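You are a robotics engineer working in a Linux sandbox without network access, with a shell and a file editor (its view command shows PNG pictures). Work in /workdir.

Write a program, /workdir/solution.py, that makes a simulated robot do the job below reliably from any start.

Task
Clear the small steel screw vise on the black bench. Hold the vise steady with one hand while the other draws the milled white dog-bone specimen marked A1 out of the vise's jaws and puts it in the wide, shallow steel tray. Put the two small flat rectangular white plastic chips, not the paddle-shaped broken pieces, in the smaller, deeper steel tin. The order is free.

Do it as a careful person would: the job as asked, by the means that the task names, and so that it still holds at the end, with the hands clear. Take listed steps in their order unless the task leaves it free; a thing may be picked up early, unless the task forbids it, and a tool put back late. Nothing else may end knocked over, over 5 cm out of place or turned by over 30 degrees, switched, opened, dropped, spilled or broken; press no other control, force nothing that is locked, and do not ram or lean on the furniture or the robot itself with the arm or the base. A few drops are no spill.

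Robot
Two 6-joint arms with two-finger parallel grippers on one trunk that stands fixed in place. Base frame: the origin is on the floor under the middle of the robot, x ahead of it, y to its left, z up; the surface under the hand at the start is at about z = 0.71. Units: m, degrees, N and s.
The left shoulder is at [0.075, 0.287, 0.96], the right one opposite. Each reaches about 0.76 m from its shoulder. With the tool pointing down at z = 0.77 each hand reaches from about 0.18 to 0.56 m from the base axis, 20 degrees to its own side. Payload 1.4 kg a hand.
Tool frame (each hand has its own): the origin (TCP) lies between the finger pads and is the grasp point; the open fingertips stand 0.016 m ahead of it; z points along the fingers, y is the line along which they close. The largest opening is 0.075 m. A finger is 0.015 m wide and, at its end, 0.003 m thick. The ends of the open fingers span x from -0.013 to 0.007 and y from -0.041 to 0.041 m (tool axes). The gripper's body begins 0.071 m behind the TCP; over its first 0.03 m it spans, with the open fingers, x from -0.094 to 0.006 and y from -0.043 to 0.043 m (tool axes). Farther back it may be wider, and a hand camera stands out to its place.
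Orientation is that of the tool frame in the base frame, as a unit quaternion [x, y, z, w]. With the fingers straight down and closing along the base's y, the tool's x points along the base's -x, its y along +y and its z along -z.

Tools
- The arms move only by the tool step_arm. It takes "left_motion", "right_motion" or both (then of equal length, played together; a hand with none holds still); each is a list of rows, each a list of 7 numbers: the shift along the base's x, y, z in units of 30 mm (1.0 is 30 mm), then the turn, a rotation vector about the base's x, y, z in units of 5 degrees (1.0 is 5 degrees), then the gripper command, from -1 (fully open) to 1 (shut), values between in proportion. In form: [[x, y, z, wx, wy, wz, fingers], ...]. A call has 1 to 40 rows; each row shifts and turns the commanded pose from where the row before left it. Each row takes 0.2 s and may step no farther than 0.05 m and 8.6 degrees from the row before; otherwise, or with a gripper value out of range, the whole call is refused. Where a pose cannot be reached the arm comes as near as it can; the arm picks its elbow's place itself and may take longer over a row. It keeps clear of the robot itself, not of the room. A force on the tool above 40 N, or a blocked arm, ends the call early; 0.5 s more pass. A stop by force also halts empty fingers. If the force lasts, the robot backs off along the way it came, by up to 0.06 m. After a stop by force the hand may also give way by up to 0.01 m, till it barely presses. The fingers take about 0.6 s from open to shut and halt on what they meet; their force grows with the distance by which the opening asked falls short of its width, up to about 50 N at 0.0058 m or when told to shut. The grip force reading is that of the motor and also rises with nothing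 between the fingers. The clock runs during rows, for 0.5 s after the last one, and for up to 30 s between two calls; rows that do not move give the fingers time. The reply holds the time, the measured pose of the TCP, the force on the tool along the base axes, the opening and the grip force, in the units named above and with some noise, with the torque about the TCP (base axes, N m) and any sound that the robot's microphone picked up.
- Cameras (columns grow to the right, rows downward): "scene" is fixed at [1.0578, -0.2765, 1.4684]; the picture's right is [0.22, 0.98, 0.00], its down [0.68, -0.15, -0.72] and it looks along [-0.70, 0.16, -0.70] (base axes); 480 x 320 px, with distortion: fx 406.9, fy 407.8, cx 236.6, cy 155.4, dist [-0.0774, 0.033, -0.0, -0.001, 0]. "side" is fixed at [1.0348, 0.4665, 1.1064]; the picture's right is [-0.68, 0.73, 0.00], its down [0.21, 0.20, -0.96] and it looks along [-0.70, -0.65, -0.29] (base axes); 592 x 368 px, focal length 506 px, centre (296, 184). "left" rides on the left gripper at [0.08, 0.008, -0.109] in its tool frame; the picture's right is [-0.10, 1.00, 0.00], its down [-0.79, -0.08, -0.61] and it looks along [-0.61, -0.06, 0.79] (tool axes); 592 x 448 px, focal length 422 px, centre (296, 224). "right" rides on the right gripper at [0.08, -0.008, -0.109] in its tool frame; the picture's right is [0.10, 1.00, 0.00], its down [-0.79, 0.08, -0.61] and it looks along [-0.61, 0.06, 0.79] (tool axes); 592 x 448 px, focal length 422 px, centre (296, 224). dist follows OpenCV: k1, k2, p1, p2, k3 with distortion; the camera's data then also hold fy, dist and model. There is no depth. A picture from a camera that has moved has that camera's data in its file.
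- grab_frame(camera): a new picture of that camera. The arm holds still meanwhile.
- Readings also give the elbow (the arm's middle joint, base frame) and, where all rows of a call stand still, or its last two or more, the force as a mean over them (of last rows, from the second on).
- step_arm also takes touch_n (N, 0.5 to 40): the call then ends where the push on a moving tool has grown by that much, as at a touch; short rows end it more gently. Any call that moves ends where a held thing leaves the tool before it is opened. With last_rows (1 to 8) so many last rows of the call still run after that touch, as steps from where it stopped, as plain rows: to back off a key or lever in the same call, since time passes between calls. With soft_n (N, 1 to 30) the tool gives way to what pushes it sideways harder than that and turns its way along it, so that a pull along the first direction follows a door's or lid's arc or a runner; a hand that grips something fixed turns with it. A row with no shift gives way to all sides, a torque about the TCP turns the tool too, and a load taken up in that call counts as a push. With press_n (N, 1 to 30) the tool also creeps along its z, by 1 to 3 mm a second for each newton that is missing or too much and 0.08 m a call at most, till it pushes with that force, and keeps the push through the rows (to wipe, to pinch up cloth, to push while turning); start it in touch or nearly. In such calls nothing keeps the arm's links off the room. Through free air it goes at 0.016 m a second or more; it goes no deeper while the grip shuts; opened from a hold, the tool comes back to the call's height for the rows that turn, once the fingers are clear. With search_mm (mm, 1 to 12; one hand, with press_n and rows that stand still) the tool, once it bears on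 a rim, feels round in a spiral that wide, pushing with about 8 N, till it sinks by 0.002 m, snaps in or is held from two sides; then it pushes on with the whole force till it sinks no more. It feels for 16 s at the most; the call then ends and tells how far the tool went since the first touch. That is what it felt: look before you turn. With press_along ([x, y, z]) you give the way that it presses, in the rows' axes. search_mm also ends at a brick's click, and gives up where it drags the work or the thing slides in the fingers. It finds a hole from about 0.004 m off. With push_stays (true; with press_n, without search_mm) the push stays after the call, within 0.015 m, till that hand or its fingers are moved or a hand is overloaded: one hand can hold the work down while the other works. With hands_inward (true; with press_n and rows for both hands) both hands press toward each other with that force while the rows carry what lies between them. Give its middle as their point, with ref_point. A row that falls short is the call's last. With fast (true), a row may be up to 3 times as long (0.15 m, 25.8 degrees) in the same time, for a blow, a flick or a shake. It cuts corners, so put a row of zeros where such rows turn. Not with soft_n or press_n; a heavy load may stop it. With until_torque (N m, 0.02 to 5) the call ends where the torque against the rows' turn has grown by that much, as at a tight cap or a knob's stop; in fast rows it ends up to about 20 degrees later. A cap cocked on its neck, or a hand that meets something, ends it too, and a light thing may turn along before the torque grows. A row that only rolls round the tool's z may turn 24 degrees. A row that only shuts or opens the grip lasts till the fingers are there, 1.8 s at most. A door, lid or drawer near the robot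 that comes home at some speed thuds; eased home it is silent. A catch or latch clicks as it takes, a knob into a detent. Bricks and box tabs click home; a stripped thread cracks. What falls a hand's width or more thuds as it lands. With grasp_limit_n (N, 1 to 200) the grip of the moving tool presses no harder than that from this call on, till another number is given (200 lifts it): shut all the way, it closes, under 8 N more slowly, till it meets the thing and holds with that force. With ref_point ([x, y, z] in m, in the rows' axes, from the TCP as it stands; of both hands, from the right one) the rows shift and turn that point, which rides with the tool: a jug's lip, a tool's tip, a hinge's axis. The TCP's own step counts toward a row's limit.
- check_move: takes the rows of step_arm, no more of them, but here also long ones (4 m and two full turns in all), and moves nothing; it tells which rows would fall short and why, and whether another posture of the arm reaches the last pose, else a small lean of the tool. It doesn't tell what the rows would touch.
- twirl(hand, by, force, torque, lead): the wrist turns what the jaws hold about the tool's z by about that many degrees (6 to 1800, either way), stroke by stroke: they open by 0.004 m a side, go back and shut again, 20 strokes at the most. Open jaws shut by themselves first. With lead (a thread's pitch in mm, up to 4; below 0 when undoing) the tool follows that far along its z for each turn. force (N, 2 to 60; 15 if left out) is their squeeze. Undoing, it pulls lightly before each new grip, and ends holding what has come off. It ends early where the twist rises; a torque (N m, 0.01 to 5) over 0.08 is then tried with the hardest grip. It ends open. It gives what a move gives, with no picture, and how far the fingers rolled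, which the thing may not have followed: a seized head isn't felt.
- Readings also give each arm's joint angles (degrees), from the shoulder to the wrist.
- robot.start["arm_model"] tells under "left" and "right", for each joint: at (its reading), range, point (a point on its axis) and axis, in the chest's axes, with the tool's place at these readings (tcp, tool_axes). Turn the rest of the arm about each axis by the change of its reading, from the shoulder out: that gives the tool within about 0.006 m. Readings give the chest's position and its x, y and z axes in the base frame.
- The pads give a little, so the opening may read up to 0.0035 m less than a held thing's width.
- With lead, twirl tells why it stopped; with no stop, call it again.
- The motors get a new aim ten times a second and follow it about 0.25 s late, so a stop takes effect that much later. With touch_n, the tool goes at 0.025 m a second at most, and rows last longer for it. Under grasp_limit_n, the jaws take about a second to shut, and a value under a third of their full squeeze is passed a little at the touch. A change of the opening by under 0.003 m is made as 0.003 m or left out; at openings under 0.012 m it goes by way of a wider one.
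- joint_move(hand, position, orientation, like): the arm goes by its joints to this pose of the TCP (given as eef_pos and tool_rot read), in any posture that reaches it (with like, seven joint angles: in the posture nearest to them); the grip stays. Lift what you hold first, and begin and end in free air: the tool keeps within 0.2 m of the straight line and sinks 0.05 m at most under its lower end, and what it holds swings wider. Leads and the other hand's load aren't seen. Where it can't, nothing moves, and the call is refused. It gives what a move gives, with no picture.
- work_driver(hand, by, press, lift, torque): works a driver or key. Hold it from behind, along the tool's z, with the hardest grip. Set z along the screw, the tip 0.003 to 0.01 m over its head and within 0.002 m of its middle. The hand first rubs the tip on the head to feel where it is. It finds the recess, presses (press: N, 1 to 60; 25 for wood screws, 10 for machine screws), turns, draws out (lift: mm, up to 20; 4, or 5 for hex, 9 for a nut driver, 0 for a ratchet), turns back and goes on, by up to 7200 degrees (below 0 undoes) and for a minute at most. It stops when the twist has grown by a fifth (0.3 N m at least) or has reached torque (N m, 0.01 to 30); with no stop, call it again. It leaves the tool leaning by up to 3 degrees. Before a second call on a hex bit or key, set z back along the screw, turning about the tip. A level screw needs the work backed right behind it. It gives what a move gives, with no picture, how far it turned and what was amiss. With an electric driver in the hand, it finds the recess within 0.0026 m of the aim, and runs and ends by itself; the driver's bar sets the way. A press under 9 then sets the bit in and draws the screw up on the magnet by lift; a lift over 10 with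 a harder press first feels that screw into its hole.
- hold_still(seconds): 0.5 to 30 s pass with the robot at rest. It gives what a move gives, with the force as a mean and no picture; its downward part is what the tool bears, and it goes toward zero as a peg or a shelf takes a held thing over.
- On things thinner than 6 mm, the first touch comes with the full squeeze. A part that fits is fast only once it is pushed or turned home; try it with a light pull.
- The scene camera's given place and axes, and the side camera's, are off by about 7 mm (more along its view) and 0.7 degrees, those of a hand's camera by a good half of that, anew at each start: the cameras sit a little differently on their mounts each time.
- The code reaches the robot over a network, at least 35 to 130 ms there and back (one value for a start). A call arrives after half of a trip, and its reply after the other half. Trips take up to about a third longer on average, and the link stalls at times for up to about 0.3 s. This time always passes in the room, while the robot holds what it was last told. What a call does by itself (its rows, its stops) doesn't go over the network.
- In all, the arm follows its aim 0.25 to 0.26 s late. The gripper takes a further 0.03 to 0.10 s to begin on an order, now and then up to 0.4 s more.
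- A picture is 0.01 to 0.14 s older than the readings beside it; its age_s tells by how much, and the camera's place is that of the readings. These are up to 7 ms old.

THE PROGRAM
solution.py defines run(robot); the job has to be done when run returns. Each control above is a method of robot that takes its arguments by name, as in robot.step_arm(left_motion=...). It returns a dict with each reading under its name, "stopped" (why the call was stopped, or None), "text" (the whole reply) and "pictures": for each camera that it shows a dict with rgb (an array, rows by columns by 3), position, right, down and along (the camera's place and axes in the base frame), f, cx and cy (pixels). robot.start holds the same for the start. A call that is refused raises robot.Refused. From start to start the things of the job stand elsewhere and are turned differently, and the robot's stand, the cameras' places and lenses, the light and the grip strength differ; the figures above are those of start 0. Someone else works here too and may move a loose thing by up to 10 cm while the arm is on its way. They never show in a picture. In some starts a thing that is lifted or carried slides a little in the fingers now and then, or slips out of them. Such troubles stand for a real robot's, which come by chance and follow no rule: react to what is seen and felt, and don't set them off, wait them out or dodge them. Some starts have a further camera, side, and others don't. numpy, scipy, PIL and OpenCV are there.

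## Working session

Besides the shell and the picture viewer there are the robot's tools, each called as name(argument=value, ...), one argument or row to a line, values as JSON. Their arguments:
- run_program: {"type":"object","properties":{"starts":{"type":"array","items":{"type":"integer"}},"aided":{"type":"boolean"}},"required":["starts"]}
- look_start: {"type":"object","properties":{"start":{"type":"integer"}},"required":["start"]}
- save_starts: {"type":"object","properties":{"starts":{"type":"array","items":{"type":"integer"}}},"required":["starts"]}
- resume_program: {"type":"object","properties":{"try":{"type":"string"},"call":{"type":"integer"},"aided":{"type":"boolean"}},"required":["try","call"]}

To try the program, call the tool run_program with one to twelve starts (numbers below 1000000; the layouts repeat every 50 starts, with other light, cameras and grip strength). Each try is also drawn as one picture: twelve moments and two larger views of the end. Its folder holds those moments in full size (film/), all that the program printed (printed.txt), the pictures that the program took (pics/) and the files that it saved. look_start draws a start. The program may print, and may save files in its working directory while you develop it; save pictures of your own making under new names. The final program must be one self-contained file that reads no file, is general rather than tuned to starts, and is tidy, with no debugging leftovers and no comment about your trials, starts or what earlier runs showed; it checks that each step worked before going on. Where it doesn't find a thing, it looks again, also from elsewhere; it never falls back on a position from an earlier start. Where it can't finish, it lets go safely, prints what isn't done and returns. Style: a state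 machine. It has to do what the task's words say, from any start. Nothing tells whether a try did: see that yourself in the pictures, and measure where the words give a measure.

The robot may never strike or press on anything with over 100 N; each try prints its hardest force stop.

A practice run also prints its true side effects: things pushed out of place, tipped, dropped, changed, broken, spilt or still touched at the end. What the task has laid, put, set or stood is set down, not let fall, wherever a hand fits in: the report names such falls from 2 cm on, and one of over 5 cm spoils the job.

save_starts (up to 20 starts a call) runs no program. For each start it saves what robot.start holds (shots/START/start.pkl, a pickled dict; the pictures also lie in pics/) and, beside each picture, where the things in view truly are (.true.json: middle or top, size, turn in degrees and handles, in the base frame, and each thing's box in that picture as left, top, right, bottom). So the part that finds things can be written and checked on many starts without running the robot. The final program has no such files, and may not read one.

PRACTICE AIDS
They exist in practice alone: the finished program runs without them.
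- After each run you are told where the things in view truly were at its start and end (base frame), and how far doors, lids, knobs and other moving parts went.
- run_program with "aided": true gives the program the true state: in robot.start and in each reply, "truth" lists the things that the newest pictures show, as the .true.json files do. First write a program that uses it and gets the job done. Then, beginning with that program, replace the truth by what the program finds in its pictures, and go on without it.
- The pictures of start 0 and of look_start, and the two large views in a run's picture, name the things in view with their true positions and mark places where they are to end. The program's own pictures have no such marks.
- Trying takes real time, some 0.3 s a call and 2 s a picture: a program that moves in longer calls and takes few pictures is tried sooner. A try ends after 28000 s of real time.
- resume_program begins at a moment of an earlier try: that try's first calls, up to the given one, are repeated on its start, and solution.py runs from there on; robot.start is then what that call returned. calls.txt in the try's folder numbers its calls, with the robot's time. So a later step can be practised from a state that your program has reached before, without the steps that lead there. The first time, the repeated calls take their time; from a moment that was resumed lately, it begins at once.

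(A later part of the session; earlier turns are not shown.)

run_program(
  starts=[24,26,27,28,29,5],
  aided=true,
)

```text
start 24: the program ran to its end; ended at 725 s after 362 calls; force stops 0; side effects: none; picture: runs/024_start24/film.png
truly, at the start (base frame, m): lower grip middle [0.607, -0.053, 0.732], turned -90.0 degrees; dog-bone specimen middle [0.694, -0.051, 0.721], turned -94.0 degrees; steel sample tray middle [0.518, -0.394, 0.727], turned -52.0 degrees; plastic offcut middle [0.497, 0.042, 0.712], turned -144.0 degrees; scrap tin middle [0.618, 0.323, 0.735], turned -56.0 degrees; plastic offcut middle [0.549, 0.16, 0.712], turned -116.0 degrees; lower grip jaw middle [0.63, -0.038, 0.739], slid to 0.002 (shut 0.0, open 0.006); lower grip clamp screw middle [0.629, 0.027, 0.74], turned to 480.0 degrees (shut 0.0, open 1320.0)
truly, at the end (base frame, m): lower grip middle [0.606, -0.069, 0.732], turned -93.0 degrees; dog-bone specimen middle [0.684, -0.038, 0.712], turned 3.0 degrees; steel sample tray middle [0.518, -0.394, 0.727], turned -52.0 degrees; plastic offcut middle [0.614, 0.326, 0.716], turned -157.0 degrees; scrap tin middle [0.618, 0.323, 0.735], turned -56.0 degrees; plastic offcut middle [0.631, 0.306, 0.716], turned 32.0 degrees
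truly, parts that move: lower grip jaw slides from 0 (shut) to 6 (open) mm: 2 at the start, 2 to 2 on the way, 2 at the end; lower grip clamp screw turns from 0 (shut) to 1320 (open) degrees: 480 at the start, 479.5 to 480.1 on the way, 479.5 at the end; green buffer plunger slides from 0 (shut) to 19 (open) mm: -0 at the start, -0 to -0 on the way, -0 at the end; first strip end turns from 0 (shut) to 90 (open) degrees: 0 at the start, 0 to 0 on the way, -0 at the end; second strip end turns from 0 (shut) to 90 (open) degrees: 0 at the start, 0 to 0 on the way, 0 at the end; blue buffer plunger slides from 0 (shut) to 19 (open) mm: -0 at the start, -0 to -0 on the way, -0 at the end; red buffer plunger slides from 0 (shut) to 19 (open) mm: -0 at the start, -0 to -0 on the way, -0 at the end; third bench drawer slides from 0 (shut) to 370 (open) mm: 0 at the start, 0 to 0 on the way, 0 at the end
Setback: the right hand's fingers did not close on the specimen.
Not done: 1 specimen still to be put in the tray.

start 26: the program ran to its end; ended at 344 s after 206 calls; force stops 0; side effects: none; picture: runs/024_start26/film.png
truly, at the start (base frame, m): lower grip middle [0.557, 0.047, 0.732], turned -90.0 degrees; dog-bone specimen middle [0.644, 0.049, 0.721], turned -94.0 degrees; steel sample tray middle [0.505, -0.244, 0.727], turned 125.0 degrees; plastic offcut middle [0.407, 0.235, 0.712], turned 114.0 degrees; scrap tin middle [0.453, 0.374, 0.735], turned 58.0 degrees; plastic offcut middle [0.636, 0.252, 0.712], turned 58.0 degrees; lower grip clamp screw middle [0.579, 0.127, 0.74], turned to 480.0 degrees (shut 0.0, open 1320.0); lower grip jaw middle [0.58, 0.062, 0.739], slid to 0.002 (shut 0.0, open 0.006); red buffer plunger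 middle [0.688, 0.3, 0.764], slid to -0.0 (shut 0.0, open 0.019); green buffer plunger middle [0.68, 0.187, 0.764], slid to -0.0 (shut 0.0, open 0.019); spring buffer middle [0.688, 0.3, 0.73], turned -104.0 degrees; blue buffer plunger middle [0.708, 0.247, 0.764], slid to -0.0 (shut 0.0, open 0.019); spring buffer middle [0.68, 0.187, 0.73], turned -68.0 degrees; spring buffer middle [0.708, 0.247, 0.73], turned -81.0 degrees; spent specimen piece middle [0.665, 0.125, 0.711], turned 180.0 degrees; upper platen middle [0.712, 0.395, 0.731], turned -90.0 degrees
truly, at the end (base frame, m): lower grip middle [0.556, 0.053, 0.732], turned -89.0 degrees; dog-bone specimen middle [0.484, -0.24, 0.724], turned -101.0 degrees; steel sample tray middle [0.505, -0.244, 0.727], turned 125.0 degrees; plastic offcut middle [0.453, 0.376, 0.716], turned 162.0 degrees; scrap tin middle [0.453, 0.374, 0.735], turned 58.0 degrees; plastic offcut middle [0.448, 0.355, 0.718], turned 61.0 degrees
truly, parts that move: lower grip clamp screw turns from 0 (shut) to 1320 (open) degrees: 480 at the start, 480 to 480 on the way, 480 at the end; lower grip jaw slides from 0 (shut) to 6 (open) mm: 2 at the start, 2 to 2 on the way, 2 at the end; red buffer plunger slides from 0 (shut) to 19 (open) mm: -0 at the start, -0 to -0 on the way, -0 at the end; green buffer plunger slides from 0 (shut) to 19 (open) mm: -0 at the start, -0 to -0 on the way, -0 at the end; blue buffer plunger slides from 0 (shut) to 19 (open) mm: -0 at the start, -0 to -0 on the way, -0 at the end; first strip end turns from 0 (shut) to 90 (open) degrees: 0 at the start, 0 to 0 on the way, 0 at the end; second strip end turns from 0 (shut) to 90 (open) degrees: 0 at the start, 0 to 0 on the way, 0 at the end; third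 bench drawer slides from 0 (shut) to 370 (open) mm: 0 at the start, 0 to 0 on the way, 0 at the end

start 27: the program ran to its end; ended at 340 s after 211 calls; force stops 0; side effects: none; picture: runs/024_start27/film.png
truly, at the start (base frame, m): lower grip middle [0.557, -0.003, 0.732], turned -90.0 degrees; dog-bone specimen middle [0.644, -0.001, 0.721], turned -94.0 degrees; steel sample tray middle [0.528, -0.325, 0.727], turned -93.0 degrees; plastic offcut middle [0.45, 0.109, 0.712], turned 140.0 degrees; scrap tin middle [0.504, 0.181, 0.735], turned -175.0 degrees; plastic offcut middle [0.548, 0.102, 0.712], turned 154.0 degrees; lower grip clamp screw middle [0.579, 0.077, 0.74], turned to 480.0 degrees (shut 0.0, open 1320.0); lower grip jaw middle [0.58, 0.012, 0.739], slid to 0.002 (shut 0.0, open 0.006); green buffer plunger middle [0.68, 0.137, 0.764], slid to -0.0 (shut 0.0, open 0.019); spent specimen piece middle [0.665, 0.075, 0.711], turned 180.0 degrees; spring buffer middle [0.68, 0.137, 0.73], turned -68.0 degrees; first strip end middle [0.67, -0.046, 0.711], turned to 0.0 degrees (shut 0.0, open 90.0); red buffer plunger middle [0.688, 0.25, 0.764], slid to -0.0 (shut 0.0, open 0.019); aluminium strip middle [0.67, 0.004, 0.711], turned -90.0 degrees; blue buffer plunger middle [0.708, 0.197, 0.764], slid to -0.0 (shut 0.0, open 0.019)
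truly, at the end (base frame, m): lower grip middle [0.555, -0.003, 0.732], turned -92.0 degrees; dog-bone specimen middle [0.51, -0.313, 0.724], turned -135.0 degrees; steel sample tray middle [0.528, -0.325, 0.727], turned -93.0 degrees; plastic offcut middle [0.511, 0.188, 0.716], turned -178.0 degrees; scrap tin middle [0.504, 0.181, 0.735], turned -175.0 degrees; plastic offcut middle [0.484, 0.17, 0.718], turned -176.0 degrees
truly, parts that move: lower grip clamp screw turns from 0 (shut) to 1320 (open) degrees: 480 at the start, 479.8 to 482.5 on the way, 482.5 at the end; lower grip jaw slides from 0 (shut) to 6 (open) mm: 2 at the start, 2 to 2 on the way, 2 at the end; green buffer plunger slides from 0 (shut) to 19 (open) mm: -0 at the start, -0 to -0 on the way, -0 at the end; first strip end turns from 0 (shut) to 90 (open) degrees: 0 at the start, 0 to 0 on the way, 0 at the end; red buffer plunger slides from 0 (shut) to 19 (open) mm: -0 at the start, -0 to -0 on the way, -0 at the end; blue buffer plunger slides from 0 (shut) to 19 (open) mm: -0 at the start, -0 to -0 on the way, -0 at the end; small spanner jaw slides from 0 (shut) to 12 (open) mm: -0 at the start, -0 to -0 on the way, -0 at the end; second strip end turns from 0 (shut) to 90 (open) degrees: 0 at the start, 0 to 0 on the way, 0 at the end
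Setback: the chip is no longer where it was.
Setback: the chip is no longer where it was.

start 28: the program ran to its end; ended at 319 s after 187 calls; force stops 0; side effects: none; picture: runs/024_start28/film.png
truly, at the start (base frame, m): lower grip middle [0.507, 0.047, 0.732], turned -90.0 degrees; dog-bone specimen middle [0.594, 0.049, 0.721], turned -94.0 degrees; steel sample tray middle [0.417, -0.243, 0.727], turned -148.0 degrees; plastic offcut middle [0.477, 0.265, 0.712], turned -114.0 degrees; scrap tin middle [0.452, 0.387, 0.735], turned 84.0 degrees; plastic offcut middle [0.541, 0.262, 0.712], turned 171.0 degrees; lower grip jaw middle [0.53, 0.062, 0.739], slid to 0.002 (shut 0.0, open 0.006); lower grip clamp screw middle [0.529, 0.127, 0.74], turned to 480.0 degrees (shut 0.0, open 1320.0); red buffer plunger middle [0.638, 0.3, 0.764], slid to -0.0 (shut 0.0, open 0.019); green buffer plunger middle [0.63, 0.187, 0.764], slid to -0.0 (shut 0.0, open 0.019); blue buffer plunger middle [0.658, 0.247, 0.764], slid to -0.0 (shut 0.0, open 0.019); spring buffer middle [0.638, 0.3, 0.73], turned -104.0 degrees; spring buffer middle [0.63, 0.187, 0.73], turned -68.0 degrees; spring buffer middle [0.658, 0.247, 0.73], turned -81.0 degrees; first strip end middle [0.62, 0.004, 0.711], turned to 0.0 degrees (shut 0.0, open 90.0); aluminium strip middle [0.62, 0.054, 0.711], turned -90.0 degrees
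truly, at the end (base frame, m): lower grip middle [0.508, 0.048, 0.732], turned -92.0 degrees; dog-bone specimen middle [0.393, -0.246, 0.724], turned -83.0 degrees; steel sample tray middle [0.417, -0.243, 0.727], turned -148.0 degrees; plastic offcut middle [0.454, 0.409, 0.716], turned 163.0 degrees; scrap tin middle [0.452, 0.387, 0.735], turned 84.0 degrees; plastic offcut middle [0.456, 0.38, 0.716], turned 175.0 degrees; specimen half middle [0.443, -0.239, 0.724], turned -83.0 degrees; emergency stop knob middle [0.508, 0.821, 0.855], turned to -0.0 degrees (shut 0.0, open 45.0)
truly, parts that move: lower grip jaw slides from 0 (shut) to 6 (open) mm: 2 at the start, 2 to 2 on the way, 2 at the end; lower grip clamp screw turns from 0 (shut) to 1320 (open) degrees: 480 at the start, 480 to 480 on the way, 480 at the end; red buffer plunger slides from 0 (shut) to 19 (open) mm: -0 at the start, -0 to -0 on the way, -0 at the end; green buffer plunger slides from 0 (shut) to 19 (open) mm: -0 at the start, -0 to -0 on the way, -0 at the end; blue buffer plunger slides from 0 (shut) to 19 (open) mm: -0 at the start, -0 to -0 on the way, -0 at the end; first strip end turns from 0 (shut) to 90 (open) degrees: 0 at the start, 0 to 0 on the way, 0 at the end; second strip end turns from 0 (shut) to 90 (open) degrees: 0 at the start, 0 to 0 on the way, 0 at the end; emergency stop knob turns from 0 (shut) to 45 (open) degrees: -0 at the start, -0 to -0 on the way, -0 at the end

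start 29: the program ran to its end; ended at 270 s after 160 calls; force stops 0; side effects: none; picture: runs/024_start29/film.png
truly, at the start (base frame, m): lower grip middle [0.557, 0.047, 0.732], turned -90.0 degrees; dog-bone specimen middle [0.644, 0.049, 0.721], turned -94.0 degrees; steel sample tray middle [0.482, -0.148, 0.727], turned -95.0 degrees; plastic offcut middle [0.472, 0.25, 0.712], turned -6.0 degrees; scrap tin middle [0.573, 0.35, 0.735], turned 95.0 degrees; plastic offcut middle [0.476, 0.106, 0.712], turned 165.0 degrees; lower grip clamp screw middle [0.579, 0.127, 0.74], turned to 480.0 degrees (shut 0.0, open 1320.0); lower grip jaw middle [0.58, 0.062, 0.739], slid to 0.002 (shut 0.0, open 0.006); green buffer plunger middle [0.68, 0.187, 0.764], slid to -0.0 (shut 0.0, open 0.019)
truly, at the end (base frame, m): lower grip middle [0.557, 0.047, 0.732], turned -88.0 degrees; dog-bone specimen middle [0.461, -0.163, 0.724], turned -51.0 degrees; steel sample tray middle [0.482, -0.148, 0.727], turned -95.0 degrees; plastic offcut middle [0.57, 0.341, 0.716], turned 5.0 degrees; scrap tin middle [0.573, 0.35, 0.735], turned 95.0 degrees; plastic offcut middle [0.568, 0.368, 0.716], turned -174.0 degrees
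truly, parts that move: lower grip clamp screw turns from 0 (shut) to 1320 (open) degrees: 480 at the start, 479.7 to 480 on the way, 479.7 at the end; lower grip jaw slides from 0 (shut) to 6 (open) mm: 2 at the start, 2 to 2 on the way, 2 at the end; green buffer plunger slides from 0 (shut) to 19 (open) mm: -0 at the start, -0 to -0 on the way, -0 at the end; first strip end turns from 0 (shut) to 90 (open) degrees: 0 at the start, 0 to 0 on the way, 0 at the end; second strip end turns from 0 (shut) to 90 (open) degrees: 0 at the start, 0 to 0 on the way, 0 at the end; blue buffer plunger slides from 0 (shut) to 19 (open) mm: -0 at the start, -0 to -0 on the way, -0 at the end; red buffer plunger slides from 0 (shut) to 19 (open) mm: -0 at the start, -0 to -0 on the way, -0 at the end; third strip end turns from 0 (shut) to 90 (open) degrees: 0 at the start, 0 to 0 on the way, 0 at the end

start 5: the program ran to its end; ended at 1242 s after 611 calls; force stops 0; side effects: none; picture: runs/024_start5/film.png
truly, at the start (base frame, m): lower grip middle [0.607, -0.003, 0.732], turned -90.0 degrees; dog-bone specimen middle [0.695, 0.009, 0.713], turned 178.0 degrees; steel sample tray middle [0.504, -0.206, 0.727], turned -52.0 degrees; plastic offcut middle [0.534, 0.06, 0.712], turned 8.0 degrees; scrap tin middle [0.586, 0.215, 0.735], turned 97.0 degrees; plastic offcut middle [0.692, -0.015, 0.712], turned 7.0 degrees; lower grip clamp screw middle [0.629, 0.077, 0.74], turned to 480.0 degrees (shut 0.0, open 1320.0); lower grip jaw middle [0.63, 0.012, 0.739], slid to 0.002 (shut 0.0, open 0.006)
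truly, at the end (base frame, m): lower grip middle [0.607, -0.002, 0.732], turned -90.0 degrees; dog-bone specimen middle [0.69, 0.001, 0.713], turned -169.0 degrees; steel sample tray middle [0.504, -0.206, 0.727], turned -52.0 degrees; plastic offcut middle [0.586, 0.213, 0.716], turned 1.0 degrees; scrap tin middle [0.586, 0.215, 0.735], turned 97.0 degrees; plastic offcut middle [0.692, -0.02, 0.712], turned 3.0 degrees
truly, parts that move: lower grip clamp screw turns from 0 (shut) to 1320 (open) degrees: 480 at the start, 479.4 to 480 on the way, 479.4 at the end; lower grip jaw slides from 0 (shut) to 6 (open) mm: 2 at the start, 2 to 2 on the way, 2 at the end; green buffer plunger slides from 0 (shut) to 19 (open) mm: -0 at the start, -0 to -0 on the way, -0 at the end; first strip end turns from 0 (shut) to 90 (open) degrees: -0 at the start, -0 to -0 on the way, 0 at the end; second strip end turns from 0 (shut) to 90 (open) degrees: 0 at the start, 0 to 0 on the way, 0 at the end; blue buffer plunger slides from 0 (shut) to 19 (open) mm: -0 at the start, -0 to -0 on the way, -0 at the end; red buffer plunger slides from 0 (shut) to 19 (open) mm: -0 at the start, -0 to -0 on the way, -0 at the end; third strip end turns from 0 (shut) to 90 (open) degrees: 0 at the start, 0 to 0 on the way, 0 at the end
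Setback: no chip was found.
Setback: no chip was found.
Not done: 1 specimen still to be put in the tray.
Not done: 1 chip still to be put in the tin.
```

```bash
cd /workdir && ls && wc -l src/*.py && ls runs 2>/dev/null | tail -20; ls tries 2>/dev/null | tail; cat tools/build.sh
```

```text
dev.txt
pics
runs
shots
solution.py
src
start0
tools
v
  180 src/a_model.py
  107 src/b_shapes.py
  180 src/c_see.py
  349 src/d_world.py
  285 src/e_plan.py
  139 src/f_move.py
  405 src/g_job.py
 1645 total
021_start14
021_start7
021_start8
021_start9
022_start10
022_start9
023_start10
023_start15
023_start16
023_start17
023_start18
023_start19
023_start20
023_start22
024_start24
024_start26
024_start27
024_start28
024_start29
024_start5
#!/bin/bash
cd /workdir; cat src/[a-g]_*.py > solution.py; if [ "$1" = dev ]; then cat tools/rec.py >> solution.py; fi; python3 -m py_compile solution.py && rm -rf __pycache__
```

```bash
cd /workdir && cat src/g_job.py
```

```text
# ------------------------------------------------------------------------------------ the job

CONTAINER = {"specimen": "tray", "chip": "tin"}
USUAL_HAND = {"specimen": "right", "tray": "right", "chip": "left", "tin": "left", "vise": "left"}
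GENTLE_GRIP, FIRM_GRIP = 20, 200
MOST_TRIES, MOST_SETBACKS = 8, 24
STANCES = np.array([(0, -5, 0), (60, 20, 15), (-60, 20, -15)]) * DEG      # yaw, tilt, lean
SEARCH_PLACES = np.array([(x, y, 0) for x in (0.4, 0.52, 0.64) for y in np.linspace(-0.36, 0.36, 7)])

# A thing in the fingers: its corners and which way is up in the tool's frame, its width between
# the pads, and the hand's pose when it was gripped.
Load = namedtuple("Load", "points up width origin")


def as_load(thing, pose, width):
    """A thing as it sits in the hand once the fingers have squared and centred it."""
    signs = np.array(list(np.ndindex(2, 2, 2))) * 2 - 1
    corners = to_base(thing.pose, thing.shape.box_middle + thing.shape.box_half * signs)
    axes = np.vstack([thing.pose.R.T, -thing.pose.R.T]) @ pose.R
    square = turn(np.cross(axes[axes[:, 1].argmax()], [0, 1, 0]))
    points = ((corners - pose.p) @ pose.R - [0, 0, 0.01]) @ square.T + [0, 0, 0.01]
    return Load(points - points.mean(0) * [0, 1, 0], square @ pose.R[2], width, pose)


def place_of(load, pose):
    """The place (x, y, yaw) on the bench under a load."""
    corners = to_base(pose, load.points)
    length = corners[4] - corners[0]
    return np.r_[corners.mean(0)[:2], np.arctan2(length[1], length[0])]


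class Job:
    """The state machine. Each state is a method that returns the next one."""

    def __init__(self, robot):
        cameras = list(robot.start["pictures"])
        self.fixed_cameras = sorted(camera for camera in cameras if camera not in HANDS)
        self.world = World(cameras)
        self.arms = Arms(robot, self.world)
        self.planner = Planner(self.world)
        self.left_to_do = Counter(specimen=1, chip=2)
        self.tries = Counter()
        self.kind = self.name = self.hand = self.plan = self.holder = self.load = None
        self.surveyed = set()
        self.vise_home = None
        self.drawn = False
        self.put_at = []

    def run(self):
        state, setbacks = self.calibrate, 0
        while state and setbacks < MOST_SETBACKS + 4:
            try:
                state = state()
            except (Setback, np.linalg.LinAlgError) as trouble:
                print(f"Setback: {trouble}.")
                setbacks += 1
                if setbacks >= MOST_SETBACKS:
                    self.tries.update(dict.fromkeys(USUAL_HAND, MOST_TRIES))
                state = self.recover
        for kind, count in self.left_to_do.items():
            if count:
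                print(f"Not done: {count} {kind} still to be put in the {CONTAINER[kind]}.")
        if not self.vise_at_home():
            print("Not done: the vise was not seen in its place at the end.")

    # Looking

    def picture(self, hand):
        """Takes a picture with a hand's camera; gives the names of the things that it shows."""
        kinds = {"tray", "tin", "vise", "chip"}
        if self.left_to_do["specimen"] and not (self.load and self.kind == "specimen"):
            kinds.add("specimen")
        seen = self.world.observe(self.arms.view(hand), kinds)
        if "vise" in seen and (self.vise_home is None or not self.hand and self.vise_at_home()):
            self.vise_home = self.world.filter["vise"]
        return seen

    def vise_at_home(self):
        if "vise" not in self.world.shapes:
            return False
        error = self.world.filter["vise"] - self.vise_home
        return np.linalg.norm(error[:2]) < 0.036 and abs(wrap(error[2])) < 24 * DEG

    def look(self, hand, name, stance, place=None):
        """Takes a picture of a known thing, or of a place where one of that kind may be."""
        if OTHER[hand] != self.holder:
            self.arms.park(OTHER[hand])
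        thing = self.world.thing(name) if place is None else Thing(SHAPES[name][0], on_bench(place))
        view = self.planner.viewpoint(hand, thing, name, stance, self.arms.spheres(OTHER[hand]), self.load)
        if view.cost >= UNFIT:
            return set()
        if not self.load:
            self.arms.rise(hand)
            self.arms.asked[hand] = WIDEST
        self.arms.travel(hand, view.pose)
        return self.picture(hand)

    def places_to_look(self, kind):
        """Where a thing was last seen and what the fixed cameras suggest, from every stance; then
        the rest of the bench, ever farther from there."""
        last = self.world.last_seen.get(kind)
        if last is not None:
            yield from ((last, stance) for stance in STANCES)
        for camera in self.fixed_cameras if kind not in CONTAINER else []:
            for place in self.world.leads(self.arms.view(camera), kind):
                yield from ((place, stance) for stance in STANCES[:2])
        if last is None:
            last = np.array([0.5, 0.15 * SIDE[USUAL_HAND[kind]], 0])
        order = np.argsort(np.linalg.norm((SEARCH_PLACES - last)[:, :2], axis=1))
        for places in np.split(SEARCH_PLACES[order], [9]):
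            yield from ((place, stance) for stance in STANCES for place in places)

    def find(self, kind, hand):
        """Searches until a hand's camera has seen a thing of that kind."""
        if self.world.known(kind):
            return
        for place, stance in self.places_to_look(kind):
            alone = self.holder or self.load
            self.look(hand if alone or place[1] * SIDE[hand] > -0.12 else OTHER[hand], kind, stance, place)
            if self.world.known(kind):
                return
        self.tries[self.kind] += MOST_TRIES // 2
        self.surveyed.discard(hand)
        raise Setback(f"no {kind} was found")

    def confirm(self, hand, name):
        """Whether a hand's camera sees a thing from one of the stances, the nearest first."""
        roll = self.arms.joints(hand)[5] * SIDE[hand]
        return any(name in self.world.shapes and name in self.look(hand, name, stance)
                   for stance in sorted(STANCES, key=lambda stance: abs(stance[0] - roll)))

    def survey(self, hand):
        """Looks at the same things from all stances, which tells the errors of the arm's joints."""
        self.world.filter.loosen(hand + " joints", 0.3 * JOINT_SIGMA)
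        for attempt in range(3):
            if attempt:
                self.world.doubt(hand)
            misses = 0
            for name in ["vise"] + [box for box in CONTAINER.values() if USUAL_HAND[box] == hand]:
                for stance in np.roll(STANCES, attempt, 0):
                    self.find(name, hand)
                    if name not in self.look(hand, name, stance):
                        self.world.forget(name)
                        misses += 1
            if misses < 3:
                break
        self.surveyed.add(hand)

    def approach(self, hand, name, plan, goal):
        """Hovers over a goal, looks, and plans again with plan(goal) till the goal stays put."""
        confirmed = False
        for _ in range(5):
            last, goal = goal, plan(goal)
            if goal.cost >= UNFIT:
                raise Setback(f"the {hand} hand has no way to the {kind_of(name)}")
            hover = shifted(goal.pose, (HOVER + 0.03 * bool(self.load)) * UP)
            if not self.load:
                self.arms.asked[hand] = goal.opening
            if not alike(self.arms.pose(hand), hover, 0.025):
                self.arms.travel(hand, hover)
            self.arms.slide(hand, hover, rest=2)
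            if confirmed and alike(last.pose, goal.pose, 0.02):
                return goal
            confirmed = name in self.picture(hand) or self.confirm(hand, name)
            if not confirmed:
                self.world.forget(name)
            if not self.load and not self.holder:
                self.find("vise", hand)
        raise Setback(f"the {kind_of(name)} does not stay put")

    # Gripping

    def lower(self, hand, pose, touch=False):
        if not self.arms.descend(hand, pose, touch):
            self.surveyed.discard(hand)
            raise Setback(f"the {hand} hand did not get down to its place")

    def close_on(self, hand, name, width, tolerance):
        self.arms.fingers(hand, 0.0, grasp_limit_n=GENTLE_GRIP)
        if not self.arms.grips_something(hand) or abs(self.arms.opening(hand) - width + 0.0007) > tolerance:
            self.surveyed.discard(hand)
            raise Setback(f"the {hand} hand's fingers did not close on the {kind_of(name)}")

    def release(self, hand):
        """Opens a hand just enough to let go, and lifts it."""
        if self.arms.grips_something(hand):
            self.arms.fingers(hand, min(self.arms.opening(hand) + 0.013, WIDEST))
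        if hand == self.hand:
            self.load = None
        self.arms.rise(hand)
        if hand == self.holder:
            self.holder = None

    def set_down(self, pose):
        """Lowers the load and checks that it is still held; gives its place."""
        self.lower(self.hand, pose)
        if not self.arms.grips_something(self.hand):
            raise Setback(f"the {self.kind} is no longer in the fingers")
        return place_of(self.load, self.arms.pose(self.hand))

    def free_the_holder(self):
        """Takes the hand on the vise away, with the working hand out of its way."""
        if self.holder:
            holder = self.holder
            self.arms.rise(self.hand)
            pose = self.arms.pose(self.hand)
            if separation(self.arms.spheres(holder), self.arms.spheres(self.hand), 0.15) < 0.05:
                self.arms.slide(self.hand, shifted(pose, [-0.03, 0.15 * SIDE[self.hand], 0]))
            self.release(holder)
            self.arms.park(holder)

    # States

    def calibrate(self):
        """Checks the hands' cameras against the fingers."""
        for hand in HANDS:
            for yaw in (0, 25, 50):
                swing = turn(yaw * DEG * SIDE[hand] * UP)
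                self.arms.travel(hand, Pose(PARKED[hand].p - [yaw / 1000, 0, 0], swing @ PARKED[hand].R))
                if self.world.calibrate(self.arms.view(hand)):
                    break
        return self.choose

    def choose(self):
        """Picks what to do next; what has given trouble waits for the rest."""
        kinds = [kind for kind in CONTAINER if self.left_to_do[kind] and self.tries[kind] < MOST_TRIES]
        if not kinds:
            return self.check_vise if self.hand and self.tries["vise"] < 4 else self.finish
        self.kind = min(kinds, key=lambda kind: self.tries[kind] // 3)
        self.tries[self.kind] += 1
        return self.locate

    def locate(self):
        """Finds the thing, its container and the vise."""
        for hand in HANDS:
            if hand not in self.surveyed:
                self.survey(hand)
        hand = USUAL_HAND[self.kind]
        self.find(CONTAINER[self.kind], hand)
        self.find("vise", hand)
        self.planner.crowded_from = self.vise_home[0] + 0.1
        self.world.last_seen.setdefault("specimen", self.vise_home + 0.08 * heading(self.vise_home[2]))
        self.find(self.kind, hand)
        return self.assign

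    def assign(self):
        """Picks the hand and the means: a grip if possible, else a drag into the open first."""
        usual, least, choice = USUAL_HAND[self.kind], np.inf, None
        grip, dear = (self.take, 4) if self.drawn or self.kind == "chip" else (self.hold_vise, 14)
        for state, hand, extra in ((grip, usual, 0), (self.drag, usual, dear),
                                   (grip, OTHER[usual], 10), (self.drag, OTHER[usual], dear + 5)):
            extra += 2 * self.tries[state, hand]
            for name in self.world.known(self.kind) if extra < least else []:
                if state == self.hold_vise:
                    plan = self.planner.hold(OTHER[hand])
                else:
                    plan = (self.planner.drag if state == self.drag else self.planner.grip)(hand, name)
                if plan.cost < UNFIT and plan.cost + extra < least:
                    least, choice = plan.cost + extra, (state, hand, name, plan)
        if not choice:
            for name in self.world.known(self.kind):
                self.world.forget(name)
            raise Setback(f"neither hand can get at the {self.kind}")
        state, self.hand, self.name, self.plan = choice
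        self.tries[state, self.hand] += 1
        return state

    def drag(self):
        """Presses a fingertip on a thing that cannot be gripped and pulls it into the open."""
        hand, name = self.hand, self.name
        self.arms.park(OTHER[hand])
        drag = self.approach(hand, name, lambda near: self.planner.drag(hand, name, near), self.plan)
        self.lower(hand, drag.pose, touch=True)
        self.world.last_seen[self.kind] = self.world.filter[name] + drag.pull
        self.world.forget(name)
        self.arms.slide(hand, shifted(self.arms.pose(hand), drag.pull), 0.15)
        return self.let_go

    def hold_vise(self):
        """The other hand takes hold of the vise's body, leaving room for the one that draws."""
        holder = OTHER[self.hand]
        self.arms.park(self.hand)
        hold = self.approach(holder, "vise", lambda near: self.planner.hold(holder, near), self.plan)
        self.lower(holder, hold.pose)
        self.close_on(holder, "vise", hold.width, 0.005)
        self.holder = holder
        self.plan = self.planner.grips(self.hand, "specimen", hold.sample[None, 8:]).first()
        return self.take

    def take(self):
        """Grips the chosen thing and draws it up and clear."""
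        hand, name = self.hand, self.name
        if not self.holder:
            self.arms.park(OTHER[hand])
        others = self.arms.spheres(OTHER[hand])
        grip = self.approach(hand, name, lambda near: self.planner.grip(hand, name, others, near), self.plan)
        thing = self.world.thing(name)
        self.world.last_seen[self.kind] = self.world.filter[name]
        self.world.forget(name)
        self.lower(hand, grip.pose, touch=not thing.shape.upright)
        self.close_on(hand, name, grip.width, 0.0015)
        if not thing.shape.upright:
            self.arms.fingers(hand, 0.0, grasp_limit_n=FIRM_GRIP)
        self.load = as_load(thing, self.arms.pose(hand), grip.width)
        self.tries["put"] = 0
        self.arms.rise(hand)
        if not self.arms.grips_something(hand):
            raise Setback(f"the {self.kind} did not come up with the hand")
        self.drawn |= self.kind == "specimen"
        return self.put

    def put(self):
        """Sets the held thing down inside its container."""
        hand, box = self.hand, CONTAINER[self.kind]

        def plan(near):
            return self.planner.setdown(hand, box, self.load, self.arms.spheres(OTHER[hand]), self.put_at, near)

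        self.find(box, hand)
        goal = plan(None)
        if hand != USUAL_HAND[self.kind] or goal.cost > 5:
            self.free_the_holder()
            goal = plan(None)
            if goal.cost >= UNFIT:
                return self.hand_over
        self.put_at.append(self.set_down(self.approach(hand, box, plan, goal).pose))
        self.left_to_do[self.kind] -= 1
        self.tries = Counter({kind: self.tries[kind] for kind in CONTAINER if kind != self.kind})
        self.world.last_seen.pop(self.kind)
        return self.let_go

    def hand_over(self):
        """Sets the held thing down on bare bench, for the hand that can reach its container."""
        hand = self.hand
        self.look(hand, "tin", STANCES[0], np.r_[MIDDLE.p[:2], 0])
        goal = self.planner.setdown(hand, None, self.load, self.arms.spheres(OTHER[hand]), [])
        if goal.cost >= UNFIT:
            raise Setback(f"there is no room to hand the {self.kind} over")
        self.arms.travel(hand, shifted(goal.pose, HOVER * UP))
        self.world.last_seen[self.kind] = self.set_down(goal.pose)
        return self.let_go

    def put_back(self):
        """Returns the held thing to where it was taken from."""
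        self.arms.travel(self.hand, shifted(self.load.origin, HOVER * UP))
        self.arms.descend(self.hand, self.load.origin)
        return self.let_go

    def check_vise(self):
        """Looks whether the vise is in its place; if not, picks a hand to slide it back."""
        hand = USUAL_HAND["vise"]
        self.tries["vise"] += 1
        if not self.confirm(hand, "vise"):
            self.world.forget("vise")
            self.find("vise", hand)
        if self.vise_at_home():
            return self.finish
        plans = {hand: self.planner.grip(hand, "vise", to=self.vise_home) for hand in HANDS}
        self.hand = min(HANDS, key=lambda hand: plans[hand].cost)
        self.plan = plans[self.hand]
        return self.return_vise

    def return_vise(self):
        """Grips a vise that has been moved and slides it back over the bench."""
        hand, home = self.hand, self.vise_home
        self.arms.park(OTHER[hand])
        grip = self.approach(hand, "vise", lambda near: self.planner.grip(hand, "vise", near=near, to=home),
                             self.plan)
        self.lower(hand, grip.pose)
        self.close_on(hand, "vise", grip.width, 0.005)
        self.arms.fingers(hand, 0.0, grasp_limit_n=FIRM_GRIP)
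        goal = carried(self.arms.pose(hand), self.world.thing("vise").pose, on_bench(home))
        self.world.forget("vise")
        self.world.last_seen["vise"] = home
        for _ in range(3):
            if not alike(self.arms.pose(hand), goal, 0.02):
                self.arms.slide(hand, goal, 0.15, rest=2)
        return self.let_go

    def let_go(self):
        """Frees both hands and lifts them, the working hand first."""
        if self.hand:
            self.release(self.hand)
        self.free_the_holder()
        for hand in HANDS:
            self.release(hand)
        return self.choose

    def recover(self):
        """After a setback, what is still held is set down; anything else begins anew."""
        if self.load and self.arms.grips_something(self.hand):
            self.tries["put"] += 1
            if self.tries["put"] < 6:
                return self.put if self.tries["put"] < 3 else self.put_back
        elif self.load:
            self.world.last_seen[self.kind] = place_of(self.load, self.arms.pose(self.hand))
        return self.let_go

    def finish(self):
        for hand in HANDS:
            self.arms.park(hand)


def run(robot):
    Job(robot).run()
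```

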